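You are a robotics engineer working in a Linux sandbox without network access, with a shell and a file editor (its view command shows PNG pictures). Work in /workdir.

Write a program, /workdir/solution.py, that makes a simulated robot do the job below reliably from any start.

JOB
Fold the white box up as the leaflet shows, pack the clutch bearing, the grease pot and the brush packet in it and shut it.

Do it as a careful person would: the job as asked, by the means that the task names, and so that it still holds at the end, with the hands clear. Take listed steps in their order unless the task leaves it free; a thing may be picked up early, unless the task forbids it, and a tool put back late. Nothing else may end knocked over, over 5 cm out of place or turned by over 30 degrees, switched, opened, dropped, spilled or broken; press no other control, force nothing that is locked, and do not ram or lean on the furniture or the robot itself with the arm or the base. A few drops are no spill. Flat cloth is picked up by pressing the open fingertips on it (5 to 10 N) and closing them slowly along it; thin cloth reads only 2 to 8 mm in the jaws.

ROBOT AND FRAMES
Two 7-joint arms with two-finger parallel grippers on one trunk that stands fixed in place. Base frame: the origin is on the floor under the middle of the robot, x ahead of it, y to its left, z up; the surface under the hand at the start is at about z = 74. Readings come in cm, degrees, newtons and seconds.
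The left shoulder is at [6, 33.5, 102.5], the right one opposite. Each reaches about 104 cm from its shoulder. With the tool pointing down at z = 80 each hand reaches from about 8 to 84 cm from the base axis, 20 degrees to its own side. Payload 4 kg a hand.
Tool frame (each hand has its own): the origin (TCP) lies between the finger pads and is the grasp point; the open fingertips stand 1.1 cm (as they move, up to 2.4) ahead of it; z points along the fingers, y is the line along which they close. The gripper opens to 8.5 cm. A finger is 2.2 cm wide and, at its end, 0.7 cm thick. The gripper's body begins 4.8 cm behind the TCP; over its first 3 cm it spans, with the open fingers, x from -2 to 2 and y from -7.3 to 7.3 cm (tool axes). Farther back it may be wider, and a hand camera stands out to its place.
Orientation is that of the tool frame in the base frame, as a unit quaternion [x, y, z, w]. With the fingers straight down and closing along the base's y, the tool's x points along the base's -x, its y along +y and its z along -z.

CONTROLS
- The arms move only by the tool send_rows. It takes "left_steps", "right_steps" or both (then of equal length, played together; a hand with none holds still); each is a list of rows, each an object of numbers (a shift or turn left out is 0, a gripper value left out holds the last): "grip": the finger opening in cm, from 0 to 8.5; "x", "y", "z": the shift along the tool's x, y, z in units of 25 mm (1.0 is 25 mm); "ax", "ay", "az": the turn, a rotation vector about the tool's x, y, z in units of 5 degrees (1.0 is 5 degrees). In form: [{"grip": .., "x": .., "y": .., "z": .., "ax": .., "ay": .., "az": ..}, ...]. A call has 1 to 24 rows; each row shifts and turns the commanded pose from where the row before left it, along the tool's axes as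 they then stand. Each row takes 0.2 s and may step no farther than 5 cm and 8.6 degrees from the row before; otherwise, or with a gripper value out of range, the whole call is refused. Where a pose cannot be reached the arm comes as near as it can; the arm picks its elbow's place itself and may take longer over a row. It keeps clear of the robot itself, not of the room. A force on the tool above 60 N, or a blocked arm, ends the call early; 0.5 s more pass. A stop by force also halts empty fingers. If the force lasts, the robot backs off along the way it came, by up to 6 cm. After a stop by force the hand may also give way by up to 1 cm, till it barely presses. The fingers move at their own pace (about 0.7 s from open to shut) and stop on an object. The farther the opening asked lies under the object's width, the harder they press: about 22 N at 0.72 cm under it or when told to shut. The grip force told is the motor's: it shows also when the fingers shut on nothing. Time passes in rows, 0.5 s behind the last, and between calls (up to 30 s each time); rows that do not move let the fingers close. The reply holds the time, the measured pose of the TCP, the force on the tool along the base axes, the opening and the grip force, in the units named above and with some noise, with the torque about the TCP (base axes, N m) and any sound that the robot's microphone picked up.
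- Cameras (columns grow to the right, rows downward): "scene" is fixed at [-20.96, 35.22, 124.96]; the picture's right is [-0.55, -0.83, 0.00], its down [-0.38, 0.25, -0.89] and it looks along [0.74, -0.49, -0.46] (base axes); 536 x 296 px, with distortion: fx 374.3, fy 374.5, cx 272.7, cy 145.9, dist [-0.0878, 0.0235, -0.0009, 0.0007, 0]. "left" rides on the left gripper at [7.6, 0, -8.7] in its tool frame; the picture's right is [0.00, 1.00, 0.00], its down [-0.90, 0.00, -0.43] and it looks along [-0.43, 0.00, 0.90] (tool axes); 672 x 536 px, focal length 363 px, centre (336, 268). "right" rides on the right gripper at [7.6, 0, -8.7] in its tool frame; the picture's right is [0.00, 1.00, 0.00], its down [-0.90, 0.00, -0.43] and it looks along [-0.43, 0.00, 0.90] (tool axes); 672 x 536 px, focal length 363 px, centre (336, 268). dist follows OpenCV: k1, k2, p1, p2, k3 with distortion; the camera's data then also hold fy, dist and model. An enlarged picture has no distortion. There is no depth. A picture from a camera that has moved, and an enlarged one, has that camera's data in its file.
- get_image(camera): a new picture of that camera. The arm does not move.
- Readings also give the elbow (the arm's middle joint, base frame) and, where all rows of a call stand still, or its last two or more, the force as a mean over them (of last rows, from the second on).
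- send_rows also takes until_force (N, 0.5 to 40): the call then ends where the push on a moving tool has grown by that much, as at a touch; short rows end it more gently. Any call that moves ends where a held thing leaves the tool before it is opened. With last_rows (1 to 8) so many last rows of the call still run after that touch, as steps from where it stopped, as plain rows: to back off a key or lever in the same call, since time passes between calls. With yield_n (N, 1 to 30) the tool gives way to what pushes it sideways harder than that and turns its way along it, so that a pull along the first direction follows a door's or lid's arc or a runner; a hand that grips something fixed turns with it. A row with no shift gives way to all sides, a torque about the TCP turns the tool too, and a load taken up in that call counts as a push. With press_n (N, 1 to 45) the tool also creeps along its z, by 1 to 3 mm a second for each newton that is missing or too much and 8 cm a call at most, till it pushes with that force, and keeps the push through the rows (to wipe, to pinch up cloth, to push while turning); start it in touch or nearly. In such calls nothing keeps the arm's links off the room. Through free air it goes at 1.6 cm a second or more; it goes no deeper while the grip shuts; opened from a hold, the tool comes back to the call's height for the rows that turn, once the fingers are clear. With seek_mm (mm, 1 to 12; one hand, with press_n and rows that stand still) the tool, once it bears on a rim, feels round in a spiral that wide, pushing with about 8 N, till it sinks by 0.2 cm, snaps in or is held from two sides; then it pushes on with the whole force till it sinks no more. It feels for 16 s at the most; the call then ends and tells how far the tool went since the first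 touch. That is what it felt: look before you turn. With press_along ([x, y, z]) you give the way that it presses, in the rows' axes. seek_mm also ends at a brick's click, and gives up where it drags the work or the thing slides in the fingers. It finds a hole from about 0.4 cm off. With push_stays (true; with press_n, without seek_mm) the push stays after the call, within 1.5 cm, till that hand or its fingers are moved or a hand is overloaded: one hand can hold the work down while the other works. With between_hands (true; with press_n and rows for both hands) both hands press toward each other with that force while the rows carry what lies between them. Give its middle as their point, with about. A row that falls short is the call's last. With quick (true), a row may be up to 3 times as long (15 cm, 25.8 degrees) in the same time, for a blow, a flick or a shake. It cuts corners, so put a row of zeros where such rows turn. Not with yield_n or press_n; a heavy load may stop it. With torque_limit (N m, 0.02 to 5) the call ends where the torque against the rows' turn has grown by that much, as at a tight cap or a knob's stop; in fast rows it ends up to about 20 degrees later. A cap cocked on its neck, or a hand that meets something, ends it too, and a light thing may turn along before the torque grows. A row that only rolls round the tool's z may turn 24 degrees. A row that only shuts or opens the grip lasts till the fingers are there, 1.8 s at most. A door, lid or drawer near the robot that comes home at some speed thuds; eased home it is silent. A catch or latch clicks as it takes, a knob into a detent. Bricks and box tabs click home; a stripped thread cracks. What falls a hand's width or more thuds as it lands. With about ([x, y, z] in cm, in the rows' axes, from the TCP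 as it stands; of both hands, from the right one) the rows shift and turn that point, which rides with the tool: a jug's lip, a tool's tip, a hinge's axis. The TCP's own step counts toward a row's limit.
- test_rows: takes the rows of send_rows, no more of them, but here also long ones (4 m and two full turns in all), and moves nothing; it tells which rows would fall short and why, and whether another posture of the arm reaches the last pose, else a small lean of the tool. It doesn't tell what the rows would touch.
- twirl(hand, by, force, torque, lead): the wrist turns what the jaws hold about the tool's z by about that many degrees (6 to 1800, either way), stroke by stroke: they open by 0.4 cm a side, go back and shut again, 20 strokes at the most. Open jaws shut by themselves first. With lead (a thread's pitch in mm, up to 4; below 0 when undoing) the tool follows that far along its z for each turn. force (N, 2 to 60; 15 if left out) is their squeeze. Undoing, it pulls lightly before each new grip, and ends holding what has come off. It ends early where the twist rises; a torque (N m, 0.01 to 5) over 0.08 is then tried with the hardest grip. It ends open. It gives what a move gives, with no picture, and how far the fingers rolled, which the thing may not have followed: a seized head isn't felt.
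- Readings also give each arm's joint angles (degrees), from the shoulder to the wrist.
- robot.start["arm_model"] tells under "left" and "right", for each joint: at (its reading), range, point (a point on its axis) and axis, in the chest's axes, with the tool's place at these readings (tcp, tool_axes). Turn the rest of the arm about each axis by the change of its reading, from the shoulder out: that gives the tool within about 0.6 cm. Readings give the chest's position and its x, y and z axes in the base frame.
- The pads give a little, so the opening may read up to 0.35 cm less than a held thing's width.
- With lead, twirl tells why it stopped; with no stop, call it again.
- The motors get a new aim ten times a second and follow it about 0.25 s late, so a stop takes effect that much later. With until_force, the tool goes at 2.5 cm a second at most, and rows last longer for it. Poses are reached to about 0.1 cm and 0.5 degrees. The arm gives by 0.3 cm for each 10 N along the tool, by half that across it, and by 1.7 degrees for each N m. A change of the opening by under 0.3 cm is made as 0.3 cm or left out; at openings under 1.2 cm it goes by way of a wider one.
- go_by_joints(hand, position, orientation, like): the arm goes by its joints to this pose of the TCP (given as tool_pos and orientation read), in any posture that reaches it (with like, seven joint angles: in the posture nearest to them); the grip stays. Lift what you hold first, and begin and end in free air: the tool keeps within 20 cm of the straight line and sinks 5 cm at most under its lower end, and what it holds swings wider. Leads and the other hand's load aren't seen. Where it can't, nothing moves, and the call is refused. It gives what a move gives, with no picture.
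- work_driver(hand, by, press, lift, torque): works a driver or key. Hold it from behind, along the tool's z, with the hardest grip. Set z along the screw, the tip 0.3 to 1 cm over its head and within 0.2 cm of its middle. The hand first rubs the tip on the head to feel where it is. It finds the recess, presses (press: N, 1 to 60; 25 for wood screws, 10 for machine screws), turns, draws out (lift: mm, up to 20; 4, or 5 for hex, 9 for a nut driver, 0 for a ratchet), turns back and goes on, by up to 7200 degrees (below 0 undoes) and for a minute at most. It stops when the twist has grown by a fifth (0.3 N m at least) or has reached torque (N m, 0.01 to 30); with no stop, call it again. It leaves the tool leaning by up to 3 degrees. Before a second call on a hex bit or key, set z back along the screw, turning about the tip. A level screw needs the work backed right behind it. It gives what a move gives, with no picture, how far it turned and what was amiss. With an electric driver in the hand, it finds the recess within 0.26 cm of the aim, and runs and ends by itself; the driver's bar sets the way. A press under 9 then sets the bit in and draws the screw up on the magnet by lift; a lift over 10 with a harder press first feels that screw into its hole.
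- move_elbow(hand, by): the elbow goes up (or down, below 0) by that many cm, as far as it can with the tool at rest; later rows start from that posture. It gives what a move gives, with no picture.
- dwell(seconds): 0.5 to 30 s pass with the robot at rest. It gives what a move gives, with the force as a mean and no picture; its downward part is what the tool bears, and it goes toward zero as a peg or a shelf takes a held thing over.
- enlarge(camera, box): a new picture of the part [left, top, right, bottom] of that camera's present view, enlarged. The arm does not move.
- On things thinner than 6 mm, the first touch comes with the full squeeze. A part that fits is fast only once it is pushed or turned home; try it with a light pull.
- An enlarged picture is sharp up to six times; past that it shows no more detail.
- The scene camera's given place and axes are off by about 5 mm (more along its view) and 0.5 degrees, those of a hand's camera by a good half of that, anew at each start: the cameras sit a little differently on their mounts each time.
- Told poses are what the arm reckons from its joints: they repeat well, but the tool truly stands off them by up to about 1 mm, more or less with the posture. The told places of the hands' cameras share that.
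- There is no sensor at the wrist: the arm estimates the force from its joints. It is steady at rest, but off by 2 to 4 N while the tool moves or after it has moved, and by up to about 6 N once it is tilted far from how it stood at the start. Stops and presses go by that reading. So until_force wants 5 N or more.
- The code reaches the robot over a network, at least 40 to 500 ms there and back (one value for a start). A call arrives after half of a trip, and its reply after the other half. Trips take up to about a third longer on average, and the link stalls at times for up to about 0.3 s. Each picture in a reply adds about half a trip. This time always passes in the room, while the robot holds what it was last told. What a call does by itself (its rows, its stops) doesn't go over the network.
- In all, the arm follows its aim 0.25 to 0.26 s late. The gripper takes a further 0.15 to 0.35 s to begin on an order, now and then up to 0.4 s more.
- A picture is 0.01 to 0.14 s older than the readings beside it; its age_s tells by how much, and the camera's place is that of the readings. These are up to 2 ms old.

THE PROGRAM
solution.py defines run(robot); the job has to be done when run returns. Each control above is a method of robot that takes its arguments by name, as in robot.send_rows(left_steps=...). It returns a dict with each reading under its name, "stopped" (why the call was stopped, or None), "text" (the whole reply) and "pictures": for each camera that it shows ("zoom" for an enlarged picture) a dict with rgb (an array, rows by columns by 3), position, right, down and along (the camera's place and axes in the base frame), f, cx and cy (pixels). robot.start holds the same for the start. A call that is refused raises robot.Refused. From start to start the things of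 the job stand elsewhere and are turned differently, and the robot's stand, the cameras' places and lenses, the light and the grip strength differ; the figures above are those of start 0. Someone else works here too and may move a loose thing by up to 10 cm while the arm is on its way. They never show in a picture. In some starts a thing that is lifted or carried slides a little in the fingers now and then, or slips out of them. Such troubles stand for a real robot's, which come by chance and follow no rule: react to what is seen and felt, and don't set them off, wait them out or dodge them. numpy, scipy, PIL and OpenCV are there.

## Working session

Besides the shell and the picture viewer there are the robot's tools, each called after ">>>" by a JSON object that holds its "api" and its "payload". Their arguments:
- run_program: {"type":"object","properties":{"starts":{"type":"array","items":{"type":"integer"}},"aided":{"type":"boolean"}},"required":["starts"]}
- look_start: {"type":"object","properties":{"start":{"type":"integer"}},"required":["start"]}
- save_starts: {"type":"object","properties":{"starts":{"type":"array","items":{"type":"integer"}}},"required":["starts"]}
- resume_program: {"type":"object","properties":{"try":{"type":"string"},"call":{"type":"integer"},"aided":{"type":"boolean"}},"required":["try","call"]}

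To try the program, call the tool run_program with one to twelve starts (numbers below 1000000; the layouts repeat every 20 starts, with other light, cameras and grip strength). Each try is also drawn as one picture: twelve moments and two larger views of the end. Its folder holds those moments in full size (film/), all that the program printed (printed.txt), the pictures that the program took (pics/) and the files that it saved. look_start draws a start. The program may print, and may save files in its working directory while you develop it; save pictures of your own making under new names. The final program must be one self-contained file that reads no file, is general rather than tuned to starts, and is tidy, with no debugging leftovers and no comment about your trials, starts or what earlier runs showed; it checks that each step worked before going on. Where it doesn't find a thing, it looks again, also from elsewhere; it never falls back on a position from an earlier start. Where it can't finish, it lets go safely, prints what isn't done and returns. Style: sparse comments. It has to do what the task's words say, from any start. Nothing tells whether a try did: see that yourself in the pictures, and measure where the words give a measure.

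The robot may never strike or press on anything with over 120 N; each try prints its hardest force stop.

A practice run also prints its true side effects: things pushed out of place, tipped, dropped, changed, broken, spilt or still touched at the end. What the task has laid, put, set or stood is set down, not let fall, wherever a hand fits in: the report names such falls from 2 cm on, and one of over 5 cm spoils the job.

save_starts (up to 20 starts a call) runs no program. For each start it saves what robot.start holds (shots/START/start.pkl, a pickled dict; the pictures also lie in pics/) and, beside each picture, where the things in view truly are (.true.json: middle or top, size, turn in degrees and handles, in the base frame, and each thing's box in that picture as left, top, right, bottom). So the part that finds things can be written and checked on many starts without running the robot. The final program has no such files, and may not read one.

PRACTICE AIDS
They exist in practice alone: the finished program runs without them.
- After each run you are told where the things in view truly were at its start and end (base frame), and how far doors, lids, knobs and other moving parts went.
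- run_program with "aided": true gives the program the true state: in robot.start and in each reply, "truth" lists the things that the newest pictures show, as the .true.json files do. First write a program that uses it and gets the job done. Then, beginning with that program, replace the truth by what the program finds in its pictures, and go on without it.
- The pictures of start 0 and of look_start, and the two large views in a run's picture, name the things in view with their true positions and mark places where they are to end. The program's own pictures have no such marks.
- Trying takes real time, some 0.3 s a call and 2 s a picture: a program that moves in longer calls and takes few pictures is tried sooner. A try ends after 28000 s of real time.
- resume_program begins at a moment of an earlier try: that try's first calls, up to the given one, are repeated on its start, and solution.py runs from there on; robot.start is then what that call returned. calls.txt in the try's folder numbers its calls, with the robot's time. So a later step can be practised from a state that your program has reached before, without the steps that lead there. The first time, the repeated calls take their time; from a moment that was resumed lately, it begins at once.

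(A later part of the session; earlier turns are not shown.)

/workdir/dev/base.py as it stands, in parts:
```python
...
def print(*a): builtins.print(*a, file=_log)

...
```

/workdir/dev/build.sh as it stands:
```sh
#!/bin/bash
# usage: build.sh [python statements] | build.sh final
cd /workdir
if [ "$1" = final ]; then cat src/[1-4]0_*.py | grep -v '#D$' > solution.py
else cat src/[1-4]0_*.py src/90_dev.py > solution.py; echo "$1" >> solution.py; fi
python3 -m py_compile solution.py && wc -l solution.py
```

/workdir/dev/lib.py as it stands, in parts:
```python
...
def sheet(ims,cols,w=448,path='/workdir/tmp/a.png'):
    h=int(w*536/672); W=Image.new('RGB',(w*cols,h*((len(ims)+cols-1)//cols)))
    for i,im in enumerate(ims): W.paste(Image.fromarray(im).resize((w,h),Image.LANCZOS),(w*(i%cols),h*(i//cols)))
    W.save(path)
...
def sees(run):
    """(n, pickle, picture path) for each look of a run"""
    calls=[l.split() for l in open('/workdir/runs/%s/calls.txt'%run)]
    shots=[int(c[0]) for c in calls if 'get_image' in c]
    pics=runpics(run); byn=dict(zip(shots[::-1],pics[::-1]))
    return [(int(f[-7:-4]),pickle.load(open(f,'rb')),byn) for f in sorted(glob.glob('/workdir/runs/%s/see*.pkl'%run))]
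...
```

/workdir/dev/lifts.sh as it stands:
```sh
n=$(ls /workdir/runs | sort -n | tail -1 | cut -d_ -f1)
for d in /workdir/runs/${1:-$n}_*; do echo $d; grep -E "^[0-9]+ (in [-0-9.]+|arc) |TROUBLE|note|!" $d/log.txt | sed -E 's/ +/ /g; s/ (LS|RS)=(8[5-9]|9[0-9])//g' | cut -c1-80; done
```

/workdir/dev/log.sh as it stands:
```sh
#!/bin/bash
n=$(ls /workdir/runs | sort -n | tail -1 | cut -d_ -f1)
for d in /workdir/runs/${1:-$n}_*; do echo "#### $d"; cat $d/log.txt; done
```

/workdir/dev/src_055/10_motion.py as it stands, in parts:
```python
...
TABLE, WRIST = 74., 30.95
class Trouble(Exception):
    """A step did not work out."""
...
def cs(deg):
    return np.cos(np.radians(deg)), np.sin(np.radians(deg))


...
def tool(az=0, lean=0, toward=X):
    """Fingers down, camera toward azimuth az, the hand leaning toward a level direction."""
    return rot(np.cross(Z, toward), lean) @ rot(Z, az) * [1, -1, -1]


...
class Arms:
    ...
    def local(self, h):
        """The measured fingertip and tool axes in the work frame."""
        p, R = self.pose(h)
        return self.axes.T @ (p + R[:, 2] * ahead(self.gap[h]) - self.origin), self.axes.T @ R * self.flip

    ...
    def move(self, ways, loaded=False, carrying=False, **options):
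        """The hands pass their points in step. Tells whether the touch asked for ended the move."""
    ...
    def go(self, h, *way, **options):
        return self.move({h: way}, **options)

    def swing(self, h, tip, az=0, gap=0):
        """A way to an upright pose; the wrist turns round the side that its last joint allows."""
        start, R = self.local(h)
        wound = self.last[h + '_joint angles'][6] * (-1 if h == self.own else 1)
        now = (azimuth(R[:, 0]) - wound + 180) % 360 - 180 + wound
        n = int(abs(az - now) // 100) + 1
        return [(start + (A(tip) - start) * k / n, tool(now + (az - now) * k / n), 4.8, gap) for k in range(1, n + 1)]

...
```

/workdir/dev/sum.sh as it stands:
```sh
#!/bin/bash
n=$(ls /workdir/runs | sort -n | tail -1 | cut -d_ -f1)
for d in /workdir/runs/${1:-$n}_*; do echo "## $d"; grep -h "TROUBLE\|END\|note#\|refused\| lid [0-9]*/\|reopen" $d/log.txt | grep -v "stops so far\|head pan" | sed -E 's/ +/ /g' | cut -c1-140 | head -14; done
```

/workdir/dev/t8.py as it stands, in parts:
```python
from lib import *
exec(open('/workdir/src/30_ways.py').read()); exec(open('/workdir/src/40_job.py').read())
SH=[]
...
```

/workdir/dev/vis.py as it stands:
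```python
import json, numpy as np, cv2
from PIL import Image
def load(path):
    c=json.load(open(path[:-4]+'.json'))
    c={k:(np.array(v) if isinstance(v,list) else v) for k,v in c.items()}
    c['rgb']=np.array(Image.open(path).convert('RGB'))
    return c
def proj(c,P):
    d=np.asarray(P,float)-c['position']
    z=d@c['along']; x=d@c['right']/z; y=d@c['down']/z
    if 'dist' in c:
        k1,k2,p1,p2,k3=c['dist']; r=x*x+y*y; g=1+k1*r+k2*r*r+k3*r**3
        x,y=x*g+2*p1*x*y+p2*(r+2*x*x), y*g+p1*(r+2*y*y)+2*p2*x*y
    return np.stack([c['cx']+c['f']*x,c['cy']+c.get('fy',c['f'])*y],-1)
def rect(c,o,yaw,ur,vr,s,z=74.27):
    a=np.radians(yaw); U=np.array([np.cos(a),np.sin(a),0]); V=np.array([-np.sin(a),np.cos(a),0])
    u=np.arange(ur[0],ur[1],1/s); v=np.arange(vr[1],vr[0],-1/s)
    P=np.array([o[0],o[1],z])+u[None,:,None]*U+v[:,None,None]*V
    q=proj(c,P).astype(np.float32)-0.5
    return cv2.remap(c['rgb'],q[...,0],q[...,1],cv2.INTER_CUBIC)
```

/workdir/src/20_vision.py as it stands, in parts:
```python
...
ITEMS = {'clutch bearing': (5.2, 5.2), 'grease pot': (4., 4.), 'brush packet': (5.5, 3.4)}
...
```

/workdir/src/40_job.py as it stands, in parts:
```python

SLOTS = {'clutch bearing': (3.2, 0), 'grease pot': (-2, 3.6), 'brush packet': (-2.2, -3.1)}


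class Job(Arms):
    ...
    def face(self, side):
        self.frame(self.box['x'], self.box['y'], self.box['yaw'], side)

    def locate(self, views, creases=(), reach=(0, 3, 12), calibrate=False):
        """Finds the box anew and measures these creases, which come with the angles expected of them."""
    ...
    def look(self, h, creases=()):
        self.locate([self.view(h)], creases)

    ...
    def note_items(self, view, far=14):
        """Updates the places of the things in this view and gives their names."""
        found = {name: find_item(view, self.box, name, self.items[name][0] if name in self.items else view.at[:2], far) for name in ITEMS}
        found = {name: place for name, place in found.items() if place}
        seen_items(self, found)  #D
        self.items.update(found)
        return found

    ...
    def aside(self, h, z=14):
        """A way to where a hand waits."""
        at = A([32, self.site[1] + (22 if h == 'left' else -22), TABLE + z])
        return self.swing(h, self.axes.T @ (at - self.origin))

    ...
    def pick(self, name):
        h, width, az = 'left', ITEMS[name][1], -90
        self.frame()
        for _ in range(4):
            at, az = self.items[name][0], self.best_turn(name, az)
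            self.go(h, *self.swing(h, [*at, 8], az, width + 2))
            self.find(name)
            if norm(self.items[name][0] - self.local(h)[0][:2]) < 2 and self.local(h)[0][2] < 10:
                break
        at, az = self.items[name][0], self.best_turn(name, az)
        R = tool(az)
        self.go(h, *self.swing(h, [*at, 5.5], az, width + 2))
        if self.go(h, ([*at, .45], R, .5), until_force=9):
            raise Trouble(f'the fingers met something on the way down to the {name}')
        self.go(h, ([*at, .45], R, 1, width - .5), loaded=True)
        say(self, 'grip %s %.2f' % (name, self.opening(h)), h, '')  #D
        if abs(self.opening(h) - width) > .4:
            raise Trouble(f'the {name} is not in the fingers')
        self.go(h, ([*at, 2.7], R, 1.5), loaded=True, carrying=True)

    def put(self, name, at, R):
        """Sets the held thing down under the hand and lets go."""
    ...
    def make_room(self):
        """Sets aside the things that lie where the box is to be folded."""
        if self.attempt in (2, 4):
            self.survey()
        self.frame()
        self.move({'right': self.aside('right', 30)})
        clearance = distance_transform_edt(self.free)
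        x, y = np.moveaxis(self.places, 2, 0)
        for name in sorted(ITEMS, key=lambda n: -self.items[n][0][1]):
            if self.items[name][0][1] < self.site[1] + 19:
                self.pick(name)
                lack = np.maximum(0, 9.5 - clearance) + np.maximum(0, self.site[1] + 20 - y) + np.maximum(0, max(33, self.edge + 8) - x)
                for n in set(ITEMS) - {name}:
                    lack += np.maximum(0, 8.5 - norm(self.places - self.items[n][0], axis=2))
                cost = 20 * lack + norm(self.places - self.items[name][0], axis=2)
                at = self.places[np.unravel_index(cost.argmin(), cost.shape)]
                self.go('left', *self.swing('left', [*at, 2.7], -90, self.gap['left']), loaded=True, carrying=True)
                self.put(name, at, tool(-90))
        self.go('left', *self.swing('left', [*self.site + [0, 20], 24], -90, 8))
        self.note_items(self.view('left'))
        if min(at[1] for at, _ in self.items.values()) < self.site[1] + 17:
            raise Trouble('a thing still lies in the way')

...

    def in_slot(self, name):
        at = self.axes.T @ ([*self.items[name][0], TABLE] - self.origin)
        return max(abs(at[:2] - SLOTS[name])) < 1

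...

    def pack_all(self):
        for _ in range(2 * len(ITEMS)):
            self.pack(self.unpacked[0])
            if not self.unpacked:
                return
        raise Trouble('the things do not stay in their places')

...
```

>>> {"api": "run_program", "payload": {"starts": [814,30,1225,102], "aided": true}}

```text
start 814: the program ran to its end; ended at 644 s after 303 calls; force stops 0; side effects: none; picture: runs/061_start814/film.png
truly, at the start (base frame, cm): white box middle [46.1, 0.1, 74.1], turned -92.0 degrees; clutch bearing middle [38.1, 23.7, 74.9], turned -54.0 degrees; white box inside top [46.3, 0.1, 74.3], turned -92.0 degrees; grease pot middle [46.5, 22.3, 74.9], turned 89.0 degrees; brush packet middle [57.1, 21.8, 74.9], turned 11.0 degrees; white box right back ear middle [56.0, -10.0, 74.1], turned to 0.0 degrees (shut 90.0, open 0.0); white box right side middle [45.8, -9.7, 74.1], turned to 0.0 degrees (shut 90.0, open 0.0); white box back wall middle [56.4, -0.2, 74.1], turned to -0.0 degrees (shut 90.0, open 0.0); white box right lid wing middle [66.2, -9.3, 74.1], turned to 0.0 degrees (shut 90.0, open 0.0); white box right front ear middle [35.4, -9.4, 74.1], turned to -0.0 degrees (shut 90.0, open 0.0); white box lid middle [66.1, -0.5, 74.1], turned to 0.0 degrees (shut 90.0, open 0.0); red t-shirt middle [64.1, 52.9, 79.3], its own corners (two of the hem, then the upper outer ends) [[73.6, 50.2, 74.2], [68.7, 52.0, 74.1], [73.9, 61.1, 75.3], [71.9, 57.7, 74.4]], the middle of its top edge [61.6, 52.7, 83.3], 11% lying open; box leaflet middle [67.0, -37.5, 87.3], turned -83.0 degrees; white box front wall middle [35.8, 0.4, 74.1], turned to -0.0 degrees (shut 90.0, open 0.0); white box left back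 ear middle [56.6, 9.5, 74.1], turned to 0.0 degrees (shut 90.0, open 0.0); white box wall top middle [33.4, 0.4, 74.1], turned to 0.0 degrees (shut 90.0, open 0.0)
truly, at the end (base frame, cm): white box inside top [39.6, 12.1, 74.3], turned -84.0 degrees; white box right lid wing middle [40.3, 4.8, 76.6], turned to 87.4 degrees (shut 90.0, open 0.0); white box left lid wing middle [38.9, 19.3, 76.6], turned to 87.3 degrees (shut 90.0, open 0.0); white box right side middle [40.2, 4.4, 76.3], turned to 89.7 degrees (shut 90.0, open 0.0); white box left side middle [38.7, 19.7, 76.3], turned to 89.7 degrees (shut 90.0, open 0.0); white box lid middle [39.9, 12.1, 78.2], turned to 90.4 degrees (shut 90.0, open 0.0); white box wall top middle [31.6, 11.3, 78.4], turned to 81.2 degrees (shut 90.0, open 0.0); white box back wall middle [47.5, 12.9, 76.3], turned to 90.6 degrees (shut 90.0, open 0.0); white box lid flap middle [32.5, 11.4, 76.4], turned to 98.7 degrees (shut 90.0, open 0.0); white box inner wall middle [32.0, 11.3, 76.4], turned to 97.7 degrees (shut 90.0, open 0.0); white box front wall middle [31.3, 11.3, 76.3], turned to 89.4 degrees (shut 90.0, open 0.0); red t-shirt middle [64.1, 52.9, 79.3], its own corners (two of the hem, then the upper outer ends) [[73.6, 50.2, 74.2], [68.7, 52.0, 74.1], [73.9, 61.1, 75.3], [71.9, 57.7, 74.4]], the middle of its top edge [61.6, 52.7, 83.3], 11% lying open; box leaflet middle [67.0, -37.5, 87.3], turned -83.0 degrees
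truly, parts that move: white box right back ear turns from 90 (shut) to 0 (open) degrees: 0 at the start, -55.1 to 147.4 on the way, 90 at the end; white box right side turns from 90 (shut) to 0 (open) degrees: 0 at the start, 0 to 153.3 on the way, 89.7 at the end; white box back wall turns from 90 (shut) to 0 (open) degrees: -0 at the start, -0.3 to 90.6 on the way, 90.6 at the end; white box right lid wing turns from 90 (shut) to 0 (open) degrees: 0 at the start, 0 to 104.7 on the way, 87.4 at the end; white box right front ear turns from 90 (shut) to 0 (open) degrees: -0 at the start, -55.2 to 147.7 on the way, 89.5 at the end; white box lid turns from 90 (shut) to 0 (open) degrees: 0 at the start, -15.4 to 90.4 on the way, 90.4 at the end; white box front wall turns from 90 (shut) to 0 (open) degrees: -0 at the start, -0 to 90.6 on the way, 89.4 at the end; white box left back ear turns from 90 (shut) to 0 (open) degrees: 0 at the start, -59 to 147.8 on the way, 90 at the end
Trying to make room: the clutch bearing is not in the fingers.
The box is folded, packed and shut.

start 30: the program ran to its end; ended at 591 s after 299 calls; force stops 0; side effects: none; picture: runs/061_start30/film.png
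truly, at the start (base frame, cm): white box middle [36.8, -16.1, 74.1], turned -65.0 degrees; clutch bearing middle [33.6, 8.7, 74.9], turned -105.0 degrees; white box inside top [37.0, -16.1, 74.3], turned -65.0 degrees; grease pot middle [40.6, 6.0, 74.9], turned 90.0 degrees; brush packet middle [47.3, 7.8, 74.9], turned 18.0 degrees; white box left lid wing middle [51.5, 0.5, 74.1], turned to 0.0 degrees (shut 90.0, open 0.0); white box right side middle [41.0, -25.0, 74.1], turned to 0.0 degrees (shut 90.0, open 0.0); white box left back ear middle [41.9, -3.0, 74.1], turned to 0.0 degrees (shut 90.0, open 0.0); white box right back ear middle [50.2, -20.6, 74.1], turned to 0.0 degrees (shut 90.0, open 0.0); white box back wall middle [46.1, -11.8, 74.1], turned to -0.0 degrees (shut 90.0, open 0.0); white box right front ear middle [31.5, -29.4, 74.1], turned to -0.0 degrees (shut 90.0, open 0.0); white box front wall middle [27.5, -20.5, 74.1], turned to -0.0 degrees (shut 90.0, open 0.0); white box left side middle [32.7, -7.3, 74.1], turned to 0.0 degrees (shut 90.0, open 0.0); white box wall top middle [25.3, -21.6, 74.1], turned to 0.0 degrees (shut 90.0, open 0.0); white box lid middle [54.9, -7.6, 74.1], turned to 0.0 degrees (shut 90.0, open 0.0); white box right lid wing middle [58.9, -15.5, 74.1], turned to 0.0 degrees (shut 90.0, open 0.0)
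truly, at the end (base frame, cm): white box inside top [39.3, 1.6, 74.3], turned -90.0 degrees; white box left lid wing middle [39.3, 8.8, 76.6], turned to 87.3 degrees (shut 90.0, open 0.0); white box left side middle [39.1, 9.2, 76.3], turned to 89.6 degrees (shut 90.0, open 0.0); white box right lid wing middle [39.4, -5.7, 76.6], turned to 87.3 degrees (shut 90.0, open 0.0); white box right side middle [39.2, -6.1, 76.3], turned to 89.1 degrees (shut 90.0, open 0.0); white box lid middle [39.6, 1.6, 78.2], turned to 90.9 degrees (shut 90.0, open 0.0); white box back wall middle [47.3, 1.6, 76.3], turned to 90.6 degrees (shut 90.0, open 0.0); white box wall top middle [31.3, 1.5, 78.4], turned to 81.9 degrees (shut 90.0, open 0.0); white box lid flap middle [32.3, 1.5, 76.3], turned to 100.6 degrees (shut 90.0, open 0.0); white box inner wall middle [31.7, 1.5, 76.4], turned to 97.1 degrees (shut 90.0, open 0.0); white box front wall middle [30.9, 1.5, 76.3], turned to 89.4 degrees (shut 90.0, open 0.0); red t-shirt middle [59.1, 37.9, 79.3], its own corners (two of the hem, then the upper outer ends) [[68.6, 35.2, 74.2], [63.7, 37.0, 74.1], [68.9, 46.1, 75.3], [66.9, 42.7, 74.4]], the middle of its top edge [56.6, 37.7, 83.3], 11% lying open; box leaflet middle [58.6, -51.9, 87.3], turned -93.0 degrees
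truly, parts that move: white box left lid wing turns from 90 (shut) to 0 (open) degrees: 0 at the start, 0 to 96.7 on the way, 87.3 at the end; white box right side turns from 90 (shut) to 0 (open) degrees: 0 at the start, 0 to 156.6 on the way, 89.1 at the end; white box left back ear turns from 90 (shut) to 0 (open) degrees: 0 at the start, -63.1 to 149.1 on the way, 90 at the end; white box right back ear turns from 90 (shut) to 0 (open) degrees: 0 at the start, -66 to 147.4 on the way, 90 at the end; white box back wall turns from 90 (shut) to 0 (open) degrees: -0 at the start, -0.2 to 90.6 on the way, 90.6 at the end; white box right front ear turns from 90 (shut) to 0 (open) degrees: -0 at the start, -66.1 to 148.4 on the way, 89.5 at the end; white box front wall turns from 90 (shut) to 0 (open) degrees: -0 at the start, -0 to 90.6 on the way, 89.4 at the end; white box left side turns from 90 (shut) to 0 (open) degrees: 0 at the start, 0 to 155.7 on the way, 89.6 at the end
The box is folded, packed and shut.

start 1225: the program ran to its end; ended at 622 s after 297 calls; force stops 0; side effects: none; picture: runs/061_start1225/film.png
truly, at the start (base frame, cm): white box middle [50.3, -0.1, 74.1], turned -69.0 degrees; clutch bearing middle [42.5, 24.4, 74.9], turned -94.0 degrees; white box inside top [50.5, -0.1, 74.3], turned -69.0 degrees; grease pot middle [52.2, 21.6, 74.9], turned 123.0 degrees; brush packet middle [62.1, 22.9, 74.9], turned 20.0 degrees; white box front wall middle [40.7, -3.8, 74.1], turned to -0.0 degrees (shut 90.0, open 0.0); white box right front ear middle [44.0, -12.9, 74.1], turned to -0.0 degrees (shut 90.0, open 0.0); white box wall top middle [38.4, -4.6, 74.1], turned to 0.0 degrees (shut 90.0, open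 0.0); white box right side middle [53.8, -9.3, 74.1], turned to 0.0 degrees (shut 90.0, open 0.0); white box inner wall middle [36.2, -5.5, 74.1], turned to 0.0 degrees (shut 90.0, open 0.0); white box left front ear middle [37.1, 5.3, 74.1], turned to -0.0 degrees (shut 90.0, open 0.0); white box left side middle [46.9, 9.0, 74.1], turned to 0.0 degrees (shut 90.0, open 0.0); red t-shirt middle [69.1, 53.0, 79.3], its own corners (two of the hem, then the upper outer ends) [[78.5, 50.2, 74.2], [73.7, 52.1, 74.1], [78.9, 61.1, 75.3], [76.9, 57.7, 74.4]], the middle of its top edge [66.6, 52.7, 83.3], 11% lying open; white box back wall middle [59.9, 3.5, 74.1], turned to -0.0 degrees (shut 90.0, open 0.0); white box right back ear middle [63.3, -5.6, 74.1], turned to 0.0 degrees (shut 90.0, open 0.0); white box left back ear middle [56.4, 12.6, 74.1], turned to 0.0 degrees (shut 90.0, open 0.0)
truly, at the end (base frame, cm): white box right lid wing middle [40.4, 2.7, 76.6], turned to 87.4 degrees (shut 90.0, open 0.0); white box left lid wing middle [40.0, 17.2, 76.6], turned to 87.3 degrees (shut 90.0, open 0.0); white box right side middle [40.2, 2.3, 76.3], turned to 89.8 degrees (shut 90.0, open 0.0); white box left side middle [39.8, 17.6, 76.3], turned to 89.5 degrees (shut 90.0, open 0.0); white box lid middle [40.4, 10.0, 78.2], turned to 90.5 degrees (shut 90.0, open 0.0); white box wall top middle [32.1, 9.8, 78.4], turned to 81.9 degrees (shut 90.0, open 0.0); white box back wall middle [48.1, 10.1, 76.3], turned to 90.6 degrees (shut 90.0, open 0.0); white box lid flap middle [33.1, 9.8, 76.4], turned to 98.6 degrees (shut 90.0, open 0.0); white box inner wall middle [32.5, 9.8, 76.4], turned to 97.0 degrees (shut 90.0, open 0.0); white box front wall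 middle [31.8, 9.8, 76.3], turned to 89.4 degrees (shut 90.0, open 0.0); red t-shirt middle [69.1, 53.0, 79.3], its own corners (two of the hem, then the upper outer ends) [[78.5, 50.2, 74.2], [73.7, 52.1, 74.1], [78.9, 61.1, 75.3], [76.9, 57.7, 74.4]], the middle of its top edge [66.6, 52.7, 83.3], 11% lying open
truly, parts that move: white box front wall turns from 90 (shut) to 0 (open) degrees: -0 at the start, -0 to 90.4 on the way, 89.4 at the end; white box right front ear turns from 90 (shut) to 0 (open) degrees: -0 at the start, -57.8 to 92.9 on the way, 89.5 at the end; white box wall top turns from 90 (shut) to 0 (open) degrees: 0 at the start, 0 to 98.2 on the way, 81.9 at the end; white box right side turns from 90 (shut) to 0 (open) degrees: 0 at the start, 0 to 154.1 on the way, 89.8 at the end; white box inner wall turns from 90 (shut) to 0 (open) degrees: 0 at the start, 0 to 109.4 on the way, 97 at the end; white box left front ear turns from 90 (shut) to 0 (open) degrees: -0 at the start, -54.7 to 144.4 on the way, 89.5 at the end; white box left side turns from 90 (shut) to 0 (open) degrees: 0 at the start, 0 to 153.2 on the way, 89.5 at the end; white box back wall turns from 90 (shut) to 0 (open) degrees: -0 at the start, -0.3 to 90.6 on the way, 90.6 at the end
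The box is folded, packed and shut.

start 102: the program ran to its end; ended at 799 s after 332 calls; force stops 0; side effects: sp bearing is still touched; picture: runs/061_start102/film.png
truly, at the start (base frame, cm): white box middle [50.9, 1.6, 74.1], turned -103.0 degrees; clutch bearing middle [42.1, 23.7, 74.9], turned -65.0 degrees; white box inside top [51.0, 1.6, 74.3], turned -103.0 degrees; grease pot middle [51.1, 19.9, 74.9], turned 121.0 degrees; brush packet middle [61.9, 19.5, 74.9], turned -6.0 degrees; red t-shirt middle [69.1, 52.9, 79.3], its own corners (two of the hem, then the upper outer ends) [[78.6, 50.2, 74.2], [73.7, 52.0, 74.1], [78.9, 61.1, 75.3], [76.9, 57.7, 74.4]], the middle of its top edge [66.6, 52.7, 83.3], 11% lying open; white box right side middle [48.8, -7.9, 74.1], turned to 0.0 degrees (shut 90.0, open 0.0); white box right front ear middle [38.5, -5.6, 74.1], turned to -0.0 degrees (shut 90.0, open 0.0); white box front wall middle [40.8, 3.9, 74.1], turned to -0.0 degrees (shut 90.0, open 0.0); white box right back ear middle [58.7, -10.1, 74.1], turned to 0.0 degrees (shut 90.0, open 0.0); white box wall top middle [38.5, 4.4, 74.1], turned to 0.0 degrees (shut 90.0, open 0.0); white box inner wall middle [36.1, 4.9, 74.1], turned to 0.0 degrees (shut 90.0, open 0.0); white box back wall middle [60.9, -0.6, 74.1], turned to -0.0 degrees (shut 90.0, open 0.0); white box left side middle [53.0, 11.2, 74.1], turned to 0.0 degrees (shut 90.0, open 0.0); white box left front ear middle [42.8, 13.4, 74.1], turned to -0.0 degrees (shut 90.0, open 0.0); white box right lid wing middle [68.8, -11.4, 74.1], turned to 0.0 degrees (shut 90.0, open 0.0)
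truly, at the end (base frame, cm): white box middle [37.3, 10.6, 74.1], turned -80.0 degrees; clutch bearing middle [42.1, 11.0, 75.2], turned -56.0 degrees; white box inside top [37.5, 10.6, 74.3], turned -80.0 degrees; grease pot middle [34.6, 13.7, 75.2], turned 131.0 degrees; brush packet middle [37.6, 8.2, 75.2], turned -94.0 degrees; white box right side middle [38.6, 3.1, 76.3], turned to 90.1 degrees (shut 90.0, open 0.0); white box inner wall middle [29.9, 9.3, 76.4], turned to 97.1 degrees (shut 90.0, open 0.0); white box wall top middle [29.6, 9.3, 78.4], turned to 81.8 degrees (shut 90.0, open 0.0); white box right back ear middle [46.2, 6.8, 76.2], turned to 83.8 degrees (shut 90.0, open 0.0); white box right front ear middle [30.4, 4.3, 76.2], turned to 89.5 degrees (shut 90.0, open 0.0); white box front wall middle [29.2, 9.2, 76.3], turned to 89.4 degrees (shut 90.0, open 0.0); white box left side middle [36.0, 18.1, 76.3], turned to 90.2 degrees (shut 90.0, open 0.0); white box back wall middle [47.4, 12.3, 74.1], turned to -0.0 degrees (shut 90.0, open 0.0); white box left back ear middle [44.4, 17.2, 76.2], turned to 82.3 degrees (shut 90.0, open 0.0); white box lid middle [57.0, 14.0, 74.2], turned to -0.0 degrees (shut 90.0, open 0.0); white box right lid wing middle [58.7, 6.0, 75.5], turned to 54.9 degrees (shut 90.0, open 0.0)
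truly, parts that move: white box right side turns from 90 (shut) to 0 (open) degrees: 0 at the start, 0 to 153.6 on the way, 90.1 at the end; white box right front ear turns from 90 (shut) to 0 (open) degrees: -0 at the start, -56.1 to 145.5 on the way, 89.5 at the end; white box front wall turns from 90 (shut) to 0 (open) degrees: -0 at the start, -0 to 90.2 on the way, 89.4 at the end; white box right back ear turns from 90 (shut) to 0 (open) degrees: 0 at the start, -56 to 148.3 on the way, 83.8 at the end; white box wall top turns from 90 (shut) to 0 (open) degrees: 0 at the start, 0 to 98.1 on the way, 81.8 at the end; white box inner wall turns from 90 (shut) to 0 (open) degrees: 0 at the start, 0 to 109.2 on the way, 97.1 at the end; white box back wall turns from 90 (shut) to 0 (open) degrees: -0 at the start, -0.1 to -0 on the way, -0 at the end; white box left side turns from 90 (shut) to 0 (open) degrees: 0 at the start, 0 to 153.4 on the way, 90.2 at the end
Trying to pack the things: the brush packet does not lie in its place.
Trying to pack the things: the fingers met something on the way down to the brush packet.
Trying to pack the things: the fingers met something on the way down to the brush packet.
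Trying to pack the things: the fingers met something on the way down to the brush packet.
Trying to pack the things: the fingers met something on the way down to the brush packet.
Trying to pack the things: the fingers met something on the way down to the brush packet.
```

```bash
cd /workdir; sh dev/lifts.sh | grep -v " in -\?[0-9] "; sh dev/sum.sh
```

```text
/workdir/runs/061_start102
 ! stopped stopped in row 4 (right hand): the held thing left the tool; the comm
 ! stopped stopped in row 3 (right hand): the held thing left the tool; the comm
146 in 2.70 R[0.0 12.2 0.0] F[-2 24 10] box[0.1 0.1]0
152 arc R[0.1 10.5 3.4] F[-3 11 10] RS=54 box[0.1 -0.0]0
202 in 2.52 L[0.0 12.2 0.0] F[1 23 4] box[0.1 -0.0]-0
207 arc L[0.1 10.5 3.4] F[0 11 6] LS=55 box[0.1 -0.0]-0
415 in 2.69 R[20.0 11.0 0.1] F[-4 20 8] box[0.1 0.1]0
420 arc R[20.1 9.5 2.8] F[-2 11 4] RLW=53 box[0.1 0.1]0
459 in 2.60 L[20.0 11.0 0.0] F[-3 22 4] box[0.0 0.1]-0
463 arc L[20.0 9.7 2.7] F[-3 12 5] LLW=54 RLW=55 box[0.0 0.1]-0
502 in 2.53 L[31.3 0.0 0.8] F[20 -2 0] box[-0.1 -0.0]0
507 arc L[29.7 0.0 3.1] F[7 -0 2] LLW=52 LF=61 RLW=55 box[-0.1 -0.0]0
631 TROUBLE the brush packet does not lie in its place L[2.8 0.6 15.0] F[-0 0 -1
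666 TROUBLE the fingers met something on the way down to the brush packet L[37.6
699 TROUBLE the fingers met something on the way down to the brush packet L[37.7
733 TROUBLE the fingers met something on the way down to the brush packet L[37.8
766 TROUBLE the fingers met something on the way down to the brush packet L[37.2
 ! off left 0.33 [0.4, 48.6, -58.3, 111.2, 52.7, 52.9, 11.6] []
799 TROUBLE the fingers met something on the way down to the brush packet L[38.0
/workdir/runs/061_start1225
 ! stopped stopped in row 3 (right hand): the held thing left the tool; the comm
 ! stopped stopped in row 3 (right hand): the held thing left the tool; the comm
129 in 2.49 R[0.1 12.3 0.0] F[-6 23 7] box[0.0 0.0]0
134 arc R[0.1 10.6 3.4] F[-2 13 4] RS=54 box[0.0 0.0]0
176 in 2.49 L[0.1 12.2 0.0] F[2 20 4] box[0.1 -0.1]0
181 arc L[0.1 10.5 3.4] F[1 11 3] LS=55 box[0.1 -0.1]0
364 in 2.56 R[20.0 11.0 0.0] F[-7 22 7] box[0.1 0.0]-0
368 arc R[20.0 9.7 2.7] F[-5 14 5] RLW=53 box[0.1 0.0]-0
399 in 2.54 L[20.1 10.9 0.0] F[2 21 2] box[0.1 -0.1]-0
403 arc L[20.1 9.5 2.8] F[-0 10 5] LLW=57 RLW=52 box[0.1 -0.1]-0
435 in 2.41 L[31.4 -0.0 0.7] F[21 -6 -0] box[0.1 0.0]-0
440 arc L[29.8 -0.0 3.0] F[7 -1 3] LLW=52 LF=63 RLW=52 box[0.1 0.0]-0
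/workdir/runs/061_start30
 ! stopped stopped in row 5 (right hand): the held thing left the tool; the comm
 ! stopped stopped in row 3 (right hand): the held thing left the tool; the comm
 ! stopped stopped in row 3 (right hand): the held thing left the tool; the comm
117 in 2.50 L[0.0 12.2 0.0] F[-1 20 7] box[-0.0 0.1]0
121 arc L[0.1 10.6 3.3] F[1 9 7] LS=53 box[-0.0 -0.0]0
161 in 2.42 R[-0.1 12.3 -0.0] F[-1 23 5] box[0.1 0.1]0
166 arc R[-0.0 10.6 3.4] F[-1 11 7] RS=55 box[0.1 0.0]0
 ! off left 0.33 [12.5, 50.5, -17.7, 74.4, -15.5, 68.0, -63.7] []
344 in 2.78 L[20.0 11.0 0.0] F[-3 23 6] box[0.0 -0.1]-0
348 arc L[20.0 9.5 2.8] F[-0 11 6] LLW=56 box[0.0 -0.1]-0
378 in 2.57 R[19.9 11.0 0.0] F[-1 23 8] box[0.0 0.2]0
382 arc R[19.9 9.7 2.8] F[-0 12 6] LLW=51 RLW=55 box[0.0 0.2]0
413 in 2.65 R[31.3 0.1 0.7] F[23 -2 2] box[-0.1 0.2]-0
418 arc R[29.7 0.1 3.0] F[7 1 4] LLW=51 LF=61 RLW=53 box[-0.1 0.2]-0
 ! off right 0.36 [15.0, 9.4, -9.4, 127.0, 2.2, 44.0, -26.1] []
/workdir/runs/061_start814
35 TROUBLE the clutch bearing is not in the fingers L[38.0 23.8 0.5] F[0 -1 0] R
 ! stopped stopped in row 3 (right hand): the held thing left the tool; the comm
132 in 2.55 R[0.1 12.3 0.0] F[-2 22 7] box[-0.0 -0.0]0
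137 arc R[0.1 10.6 3.3] F[0 11 7] RS=54 box[-0.0 -0.0]0
181 in 2.39 L[-0.1 12.2 0.0] F[-2 22 5] box[0.0 -0.1]0
186 arc L[-0.1 10.6 3.4] F[-1 10 5] LS=54 box[0.0 -0.1]0
 ! off left 0.37 [5.1, 48.5, -13.5, 91.6, -3.2, 38.1, -11.6] ['head pan, tilt: [
374 in 2.59 R[20.1 11.0 0.0] F[-6 21 7] box[-0.0 0.0]-0
379 arc R[20.1 9.7 2.7] F[-3 11 4] RLW=53 box[-0.0 0.0]-0
412 in 2.93 L[20.0 11.0 0.0] F[-2 21 4] box[0.1 0.0]-0
416 arc L[20.0 9.5 2.8] F[-3 11 8] LLW=58 RLW=52 box[0.1 0.0]-0
450 in 2.64 L[31.3 0.1 0.8] F[21 -3 2] box[-0.1 -0.0]-0
454 arc L[29.7 0.1 3.0] F[5 -1 4] LLW=54 LF=63 RLW=52 box[-0.1 -0.0]-0
 ! stopped stopped in row 6 (left hand): the held thing left the tool; the comma
## /workdir/runs/061_start102
631 TROUBLE the brush packet does not lie in its place L[2.8 0.6 15.0] F[-0 0 -1] R[-8.8 -19.6 14.0] F[2 -0 -0] FW=89 IW=97 LBE=82 LFE=90 LS
666 TROUBLE the fingers met something on the way down to the brush packet L[37.6 9.1 2.2] F[0 0 0] R[32.0 -10.3 13.9] F[1 3 0] FW=89 IW=97 L
699 TROUBLE the fingers met something on the way down to the brush packet L[37.7 9.0 2.2] F[0 1 0] R[32.0 -10.3 14.0] F[0 1 -0] FW=89 IW=97 
733 TROUBLE the fingers met something on the way down to the brush packet L[37.8 8.7 2.2] F[-1 2 2] R[31.9 -10.3 14.0] F[2 0 -0] FW=89 IW=97
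766 TROUBLE the fingers met something on the way down to the brush packet L[37.2 9.2 2.2] F[0 0 2] R[32.0 -10.3 13.9] F[1 -0 2] FW=89 IW=97 
799 TROUBLE the fingers met something on the way down to the brush packet L[38.0 8.5 2.2] F[-1 1 1] R[32.0 -10.3 14.0] F[0 1 1] FW=89 IW=97 
## /workdir/runs/061_start1225
621 see#297 [ 0.02 -0.16 0.54] sh 0.54 lid 92/90 LLW 88/87 RLW 88/87 
621 see#297 far [ 0.01 -0.14 0.49] sh 0.55 lid 91/90 LLW 88/87 RLW 88/87 
621 see#297 far [ 0.01 -0.14 0.49] sh 0.55 lid 91/90 LLW 88/87 RLW 88/87 
621 END BW=91 IW=97 LBE=90 LFE=90 LLW=87 LS=90 lid=90 LF=99 RLW=87 RS=90 WT=82 box[-0.0 0.1]-0
## /workdir/runs/061_start30
301 reopen 2.60 2.77 R[-6.8 0.0 1.6] F[-4 -1 5] FW=91 IW=60 WT=86 box[0.1 -0.0]0
590 see#299 [ 0.16 -0.12 0.27] sh 0.56 lid 93/91 LLW 88/87 RLW 88/87 
590 END BW=91 LBE=90 LFE=90 LLW=87 LS=90 lid=91 RBE=90 RFE=90 RLW=87 RS=89 WT=82 box[-0.2 0.1]-0
## /workdir/runs/061_start814
35 TROUBLE the clutch bearing is not in the fingers L[38.0 23.8 0.5] F[0 -1 0] R[32.0 -10.0 30.0] F[0 0 0] box[46.1 0.1]-2
643 see#303 [ 0.12 -0.17 -0.4 ] sh 0.55 lid 92/90 LLW 88/87 RLW 88/87 
643 END BW=91 LBE=90 LFE=90 LLW=87 LS=90 lid=90 RBE=90 RFE=90 RLW=87 RS=90 WT=81 box[-0.1 0.2]0
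```

```bash
cd /workdir && sed -n '/== 12/,$p' runs/061_start102/log.txt | cut -c1-150 | head -44; sed -n '/== 1 /,/== 2 /p' runs/061_start814/log.txt | cut -c1-130 | head -9; cd dev; python3 - <<'E'
from lib import *
S=sees('061_start102'); byn=S[0][2]
ns=[n for n in sorted(byn) if n>235][:8]; print(ns)
sheet([load(byn[n])['rgb'] for n in ns],4,400)
E
```

```text
== 12 set the tray straight, call 211, t 526
541 front grip 0.97 R[-7.8 0.1 1.5] F[2 1 1] FW=90 box[0.0 -0.1]-0
547   see#220  [-0.21 -0.04  0.98] sh 0.54  
547   see#220 far [-0.21 -0.04  0.98] sh 0.54  
547   see#220 far [-0.21 -0.04  0.98] sh 0.54  
== 13 pack the things, call 220, t 547
     items#223 bearing[ 0.02 -0.11] pot[0.12 0.13]
563 grip clutch bearing 5.17 L[42.0 31.7 0.5] F[-1 -0 -1]  box[40.0 11.5]-1
576 put clutch bearing z 0.76 L[3.2 0.0 8.0] F[-1 1 -1]  box[0.2 0.0]-1
577   see#234  [-0.16 -0.    0.31] sh 0.79  
     items#234 bearing[ 0.07 -0.04] pot[0.   0.07]
     items#237 pot[0.03 0.22] packet[0.02 0.17]
590 grip grease pot 3.92 L[50.8 31.7 0.4] F[0 1 -0]  box[40.0 11.5]-1
603 put grease pot z 0.66 L[-2.0 3.6 8.0] F[-0 0 0]  box[0.2 0.0]-0
605   see#248  [-0.18  0.01  0.35] sh 0.77  
     items#248 bearing[0.01 0.02] pot[-0.08  0.29]
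     items#251 packet[-0.04  0.11]
617 grip brush packet 3.37 L[62.0 31.5 0.5] F[0 1 1]  box[40.0 11.5]-1
629 put brush packet z 2.89 L[-2.1 -3.0 8.0] F[-1 -0 0]  box[-2.5 -0.9]11
631   see#262  [ 0.07 -0.05 -0.04] sh 0.54  
631   see#262 far [-0.06 -0.08  0.02] sh 0.58  
     items#262 bearing[0.25 0.2 ] pot[-0.15  0.3 ] packet[-0.24  0.27]
631 TROUBLE the brush packet does not lie in its place L[2.8 0.6 15.0] F[-0 0 -1] R[-8.8 -19.6 14.0] F[2 -0 -0] FW=89 IW=97 LBE=82 LFE=90 LS=90 RBE=84
649   see#271  [-0.01  0.02 -0.07] sh 0.47  
649   see#271 far [-0.02  0.03 -0.16] sh 0.48  
649   see#271 far [-0.02  0.03 -0.16] sh 0.48  
     items#274 pot[0.03 0.3 ] packet[0.06 0.99]
666 TROUBLE the fingers met something on the way down to the brush packet L[37.6 9.1 2.2] F[0 0 0] R[32.0 -10.3 13.9] F[1 3 0] FW=89 IW=97 LBE=82 LFE=
681   see#285  [-0.    0.02 -0.16] sh 0.48  
681   see#285 far [-0.    0.02 -0.16] sh 0.48  
681   see#285 far [-0.    0.02 -0.16] sh 0.48  
     items#288 pot[0.21 0.3 ] packet[-0.01  0.79]
699 TROUBLE the fingers met something on the way down to the brush packet L[37.7 9.0 2.2] F[0 1 0] R[32.0 -10.3 14.0] F[0 1 -0] FW=89 IW=97 LBE=82 LFE
715   see#299  [-0.04  0.04 -0.21] sh 0.46  
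715   see#299 far [-0.04  0.04 -0.21] sh 0.46  
715   see#299 far [-0.04  0.04 -0.21] sh 0.46  
     items#302 pot[0.39 0.3 ] packet[0.05 0.81]
733 TROUBLE the fingers met something on the way down to the brush packet L[37.8 8.7 2.2] F[-1 2 2] R[31.9 -10.3 14.0] F[2 0 -0] FW=89 IW=97 LBE=82 LF
749   see#313  [-0.01  0.04 -0.19] sh 0.47  
749   see#313 far [-0.01  0.04 -0.19] sh 0.47  
749   see#313 far [-0.01  0.04 -0.19] sh 0.47  
     items#316 bearing[-0.06 -0.09] pot[0.51 0.28] packet[0.19 0.77]
766 TROUBLE the fingers met something on the way down to the brush packet L[37.2 9.2 2.2] F[0 0 2] R[32.0 -10.3 13.9] F[1 -0 2] FW=89 IW=97 LBE=82 LFE
782   see#327  [ 0.01  0.03 -0.14] sh 0.49  
== 1 make room, call 7, t 21
     items#10 bearing[0.03 0.08] pot[0.43 0.36]
35 grip clutch bearing 4.67 L[38.0 23.8 0.5] F[0 -1 0]  box[46.1 0.1]-2
35 TROUBLE the clutch bearing is not in the fingers L[38.0 23.8 0.5] F[0 -1 0] R[32.0 -10.0 30.0] F[0 0 0]  box[46.1 0.1]-2
     items#20 bearing[0.09 0.1 ] pot[0.41 0.37]
     items#22 bearing[0.09 0.04]
50 grip clutch bearing 5.12 L[36.3 31.6 0.4] F[-1 -1 -1]  box[46.1 0.1]-2
58 put clutch bearing z 0.42 L[36.1 32.0 8.0] F[0 -0 -0]  box[46.1 0.1]-2
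     items#32 pot[-0.01  0.37] packet[0.17 0.23]
[237, 248, 251, 262, 270, 271, 274, 284]
```

View /workdir/tmp/a.png

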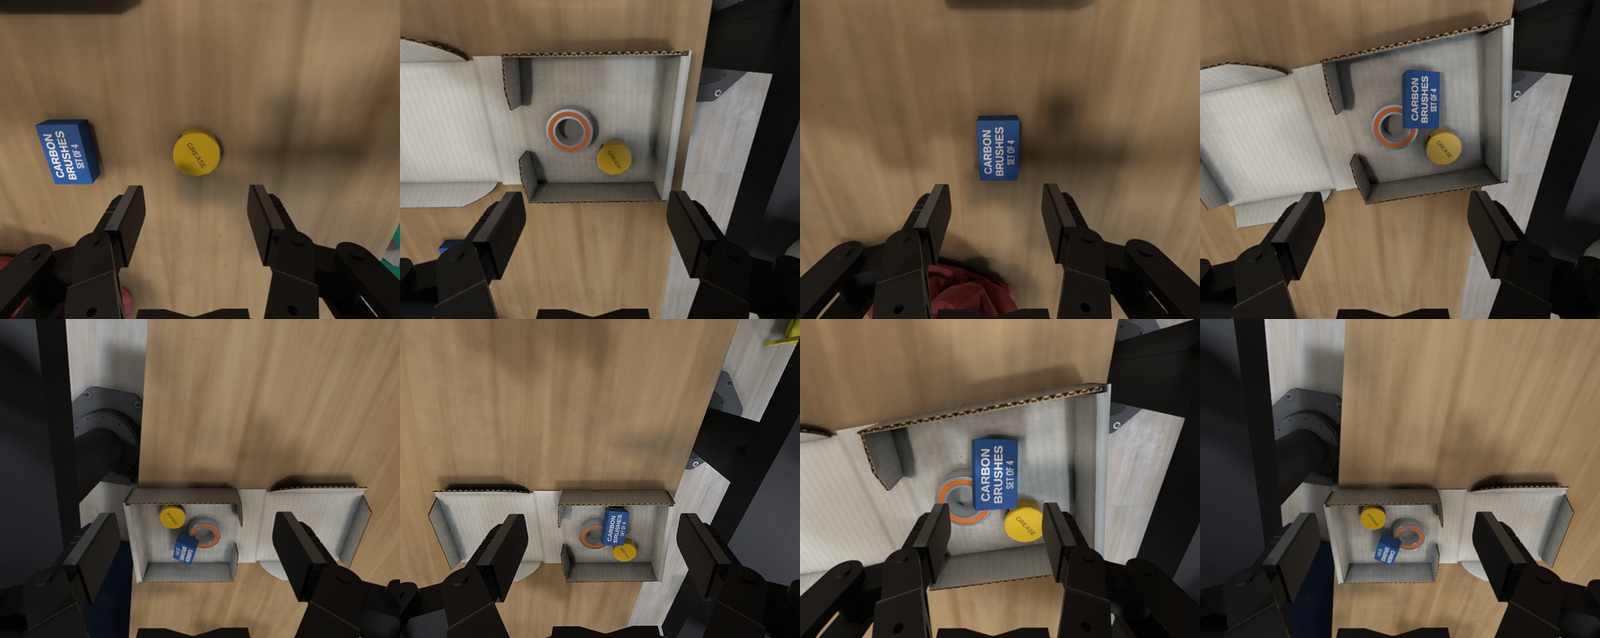

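```bash
cd /workdir && python3 - <<'E'
p='src/40_job.py'; s=open(p).read()
s=s.replace("'brush packet': (-2.2, -3.1)}\n","'brush packet': (-2.2, -3.1)}\nCARRY = 3.6\n")
s=s.replace("([*at, 2.7], R, 1.5)","([*at, CARRY], R, 1.5)").replace("[*at, 2.7], -90","[*at, CARRY], -90")
a=s.index("    def in_slot(self"); b=s.index("    def pack_all")
s=s[:a]+'''    def stowed(self, name):
        """Whether a thing lies in the tray, clear of where wings and flap come down, and whether it lies in its slot."""
        (at, turn), (long, short) = self.items[name], ITEMS[name]
        at = (self.axes.T @ ([*at, TABLE] - self.origin))[:2]
        along = np.abs(cs(turn - self.yaw))
        half = (long * along + short * along[::-1]) / 2 if long > short else long / 2
        return max(abs(at - [.5, 0]) + half) < 6.9, max(abs(at - SLOTS[name])) < 1

    def pack(self, name):
        """Carries a thing low, in through the open back between the ears' tips."""
        h, R, slot = 'left', tool(-90), SLOTS[name]
        self.face(1)
        self.move({'right': self.aside('right')})
        self.pick(name)
        self.face(1)
        u, v, _ = self.local(h)[0]
        way = []
        if max(abs(u), abs(v)) > 8:
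            v = v if u > 11 else np.copysign(max(13, abs(v)), v)
            way = [([14, np.clip(v, -13, 13), 4.6], R), ([14, 0, 5], R, 3), ([3, 0, 5], R)]
        self.go(h, *self.swing(h, [u, v, CARRY], -90, self.gap[h]), *way, ([*slot, 5], R), loaded=True, carrying=True)
        with suppress(Trouble):
            self.look(h)
        self.go(h, ([*slot, CARRY], R, 1.5), loaded=True, carrying=True)
        self.put(name, slot, R)
        self.go(h, ([0, 0, 15], R, 4.8, 8))
        view = self.view(h)
        self.locate([view])
        found = {n: self.stowed(n) for n in self.note_items(view)}
        if len(found) == len(ITEMS) and all(inside for inside, _ in found.values()):
            self.unpacked = []
        else:
            self.unpacked = [n for n in ITEMS if (not found[n][1] if n in found else n in self.unpacked)]
        if name in self.unpacked:
            raise Trouble(f'the {name} does not lie in its place')

'''+s[b:]
open(p,'w').write(s)
E
dev/build.sh "RETRIES, STOP, RESUME = 3, 99, '/workdir/runs/061_start102/step13.pkl'"
```

```text
1162 solution.py
```

>>> {"api": "resume_program", "payload": {"try": "061_start102", "call": 220, "aided": true}}

```text
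start 102: the program ran to its end; ended at 730 s after 80 calls; force stops 0; side effects: none; picture: runs/062_start102/film.png
truly, at the start (base frame, cm): white box middle [50.9, 1.6, 74.1], turned -103.0 degrees; clutch bearing middle [42.1, 23.7, 74.9], turned -65.0 degrees; white box inside top [51.0, 1.6, 74.3], turned -103.0 degrees; grease pot middle [51.1, 19.9, 74.9], turned 121.0 degrees; brush packet middle [61.9, 19.5, 74.9], turned -6.0 degrees; red t-shirt middle [69.1, 52.9, 79.3], its own corners (two of the hem, then the upper outer ends) [[78.6, 50.2, 74.2], [73.7, 52.0, 74.1], [78.9, 61.1, 75.3], [76.9, 57.7, 74.4]], the middle of its top edge [66.6, 52.7, 83.3], 11% lying open; white box right side middle [48.8, -7.9, 74.1], turned to 0.0 degrees (shut 90.0, open 0.0); white box right front ear middle [38.5, -5.6, 74.1], turned to -0.0 degrees (shut 90.0, open 0.0); white box front wall middle [40.8, 3.9, 74.1], turned to -0.0 degrees (shut 90.0, open 0.0); white box right back ear middle [58.7, -10.1, 74.1], turned to 0.0 degrees (shut 90.0, open 0.0); white box wall top middle [38.5, 4.4, 74.1], turned to 0.0 degrees (shut 90.0, open 0.0); white box inner wall middle [36.1, 4.9, 74.1], turned to 0.0 degrees (shut 90.0, open 0.0); white box back wall middle [60.9, -0.6, 74.1], turned to -0.0 degrees (shut 90.0, open 0.0); white box left side middle [53.0, 11.2, 74.1], turned to 0.0 degrees (shut 90.0, open 0.0); white box left front ear middle [42.8, 13.4, 74.1], turned to -0.0 degrees (shut 90.0, open 0.0); white box right lid wing middle [68.8, -11.4, 74.1], turned to 0.0 degrees (shut 90.0, open 0.0)
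truly, at the end (base frame, cm): white box right lid wing middle [38.9, 3.4, 76.6], turned to 87.4 degrees (shut 90.0, open 0.0); white box right side middle [38.6, 3.0, 76.3], turned to 89.9 degrees (shut 90.0, open 0.0); white box left lid wing middle [39.5, 17.9, 76.6], turned to 87.3 degrees (shut 90.0, open 0.0); white box left side middle [39.3, 18.3, 76.3], turned to 89.4 degrees (shut 90.0, open 0.0); white box lid middle [39.4, 10.6, 78.2], turned to 90.7 degrees (shut 90.0, open 0.0); white box back wall middle [47.1, 10.3, 76.3], turned to 90.6 degrees (shut 90.0, open 0.0); white box wall top middle [31.1, 11.0, 78.4], turned to 82.1 degrees (shut 90.0, open 0.0); white box lid flap middle [32.1, 11.0, 76.4], turned to 99.8 degrees (shut 90.0, open 0.0); white box inner wall middle [31.5, 11.0, 76.4], turned to 96.9 degrees (shut 90.0, open 0.0); white box front wall middle [30.8, 11.0, 76.3], turned to 89.4 degrees (shut 90.0, open 0.0); red t-shirt middle [69.1, 52.9, 79.3], its own corners (two of the hem, then the upper outer ends) [[78.6, 50.2, 74.2], [73.7, 52.0, 74.1], [78.9, 61.1, 75.3], [76.9, 57.7, 74.4]], the middle of its top edge [66.6, 52.7, 83.3], 11% lying open
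truly, parts that move: white box right side turns from 90 (shut) to 0 (open) degrees: 0 at the start, 0 to 153.6 on the way, 89.9 at the end; white box right front ear turns from 90 (shut) to 0 (open) degrees: -0 at the start, -56.1 to 145.5 on the way, 89.5 at the end; white box front wall turns from 90 (shut) to 0 (open) degrees: -0 at the start, -0 to 90.6 on the way, 89.4 at the end; white box right back ear turns from 90 (shut) to 0 (open) degrees: 0 at the start, -56 to 148.3 on the way, 90 at the end; white box wall top turns from 90 (shut) to 0 (open) degrees: 0 at the start, 0 to 98.1 on the way, 82.1 at the end; white box inner wall turns from 90 (shut) to 0 (open) degrees: 0 at the start, 0 to 109.2 on the way, 96.9 at the end; white box back wall turns from 90 (shut) to 0 (open) degrees: -0 at the start, -0.1 to 90.7 on the way, 90.6 at the end; white box left side turns from 90 (shut) to 0 (open) degrees: 0 at the start, 0 to 153.4 on the way, 89.4 at the end
The box is folded, packed and shut.
```

```bash
cd /workdir; sh dev/log.sh | sed '/== 14/,$d' | cut -c1-130; sh dev/sum.sh
```

```text
#### /workdir/runs/062_start102
== 13 pack the things, call 220, t 547
     items#223 bearing[ 0.05 -0.14] pot[0.1  0.17]
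561 grip clutch bearing 5.17 L[42.0 31.6 0.5] F[0 1 0]  box[40.0 11.5]-1
566   see#229  [-0.03 -0.03  0.46] sh 0.57  
576 put clutch bearing z 0.75 L[3.2 -0.0 8.0] F[0 1 -0]  box[0.0 0.0]-0
578   see#235  [-0.17 -0.02  0.35] sh 0.77  
     items#235 bearing[0.  0.1] pot[0.12 0.01]
     items#238 pot[0.09 0.22] packet[0.02 0.05]
589 grip grease pot 3.92 L[50.9 31.7 0.4] F[-0 0 -1]  box[40.0 11.5]-1
595   see#244  [-0.05 -0.13  0.62] sh 0.67  
604 put grease pot z 1.01 L[-2.0 3.6 8.0] F[-1 -0 -1]  box[0.0 0.1]-1
606   see#250  [-0.18  0.02  0.31] sh 0.76  
     items#250 bearing[-0.06  0.1 ] pot[-0.15  0.22]
     items#253 packet[-0.04  0.11]
619 grip brush packet 3.37 L[61.7 31.8 0.5] F[-0 1 -0]  box[40.0 11.5]-1
624   see#259  [-0.15 -0.06  0.59] sh 0.40  
624   see#259 far [-0.15 -0.06  0.59] sh 0.40  
624   see#259 far [-9.63 -0.55  5.94] sh 0.12  
635 put brush packet z 0.80 L[-2.2 -3.1 8.0] F[-0 1 -0]  box[0.1 0.1]-1
637   see#265  [-0.18 -0.01  0.32] sh 0.74  
     items#265 bearing[-0.06  0.04] pot[-0.09  0.28] packet[-0.18  0.15]
## /workdir/runs/062_start102
728 see#300 [ 0.23 -0.01 0.45] sh 0.44 lid 96/91 LLW 88/87 RLW 88/87 
728 see#300 far [ 0.2 -0.02 0.44] sh 0.50 lid 91/91 LLW 88/87 RLW 88/87 
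728 see#300 far [ 0.2 -0.02 0.44] sh 0.50 lid 91/91 LLW 88/87 RLW 88/87 
728 END BW=91 LBE=90 LFE=90 LLW=87 LS=89 lid=91 RBE=90 RFE=90 RLW=87 RS=90 WT=82 box[-0.2 0.0]-0
```

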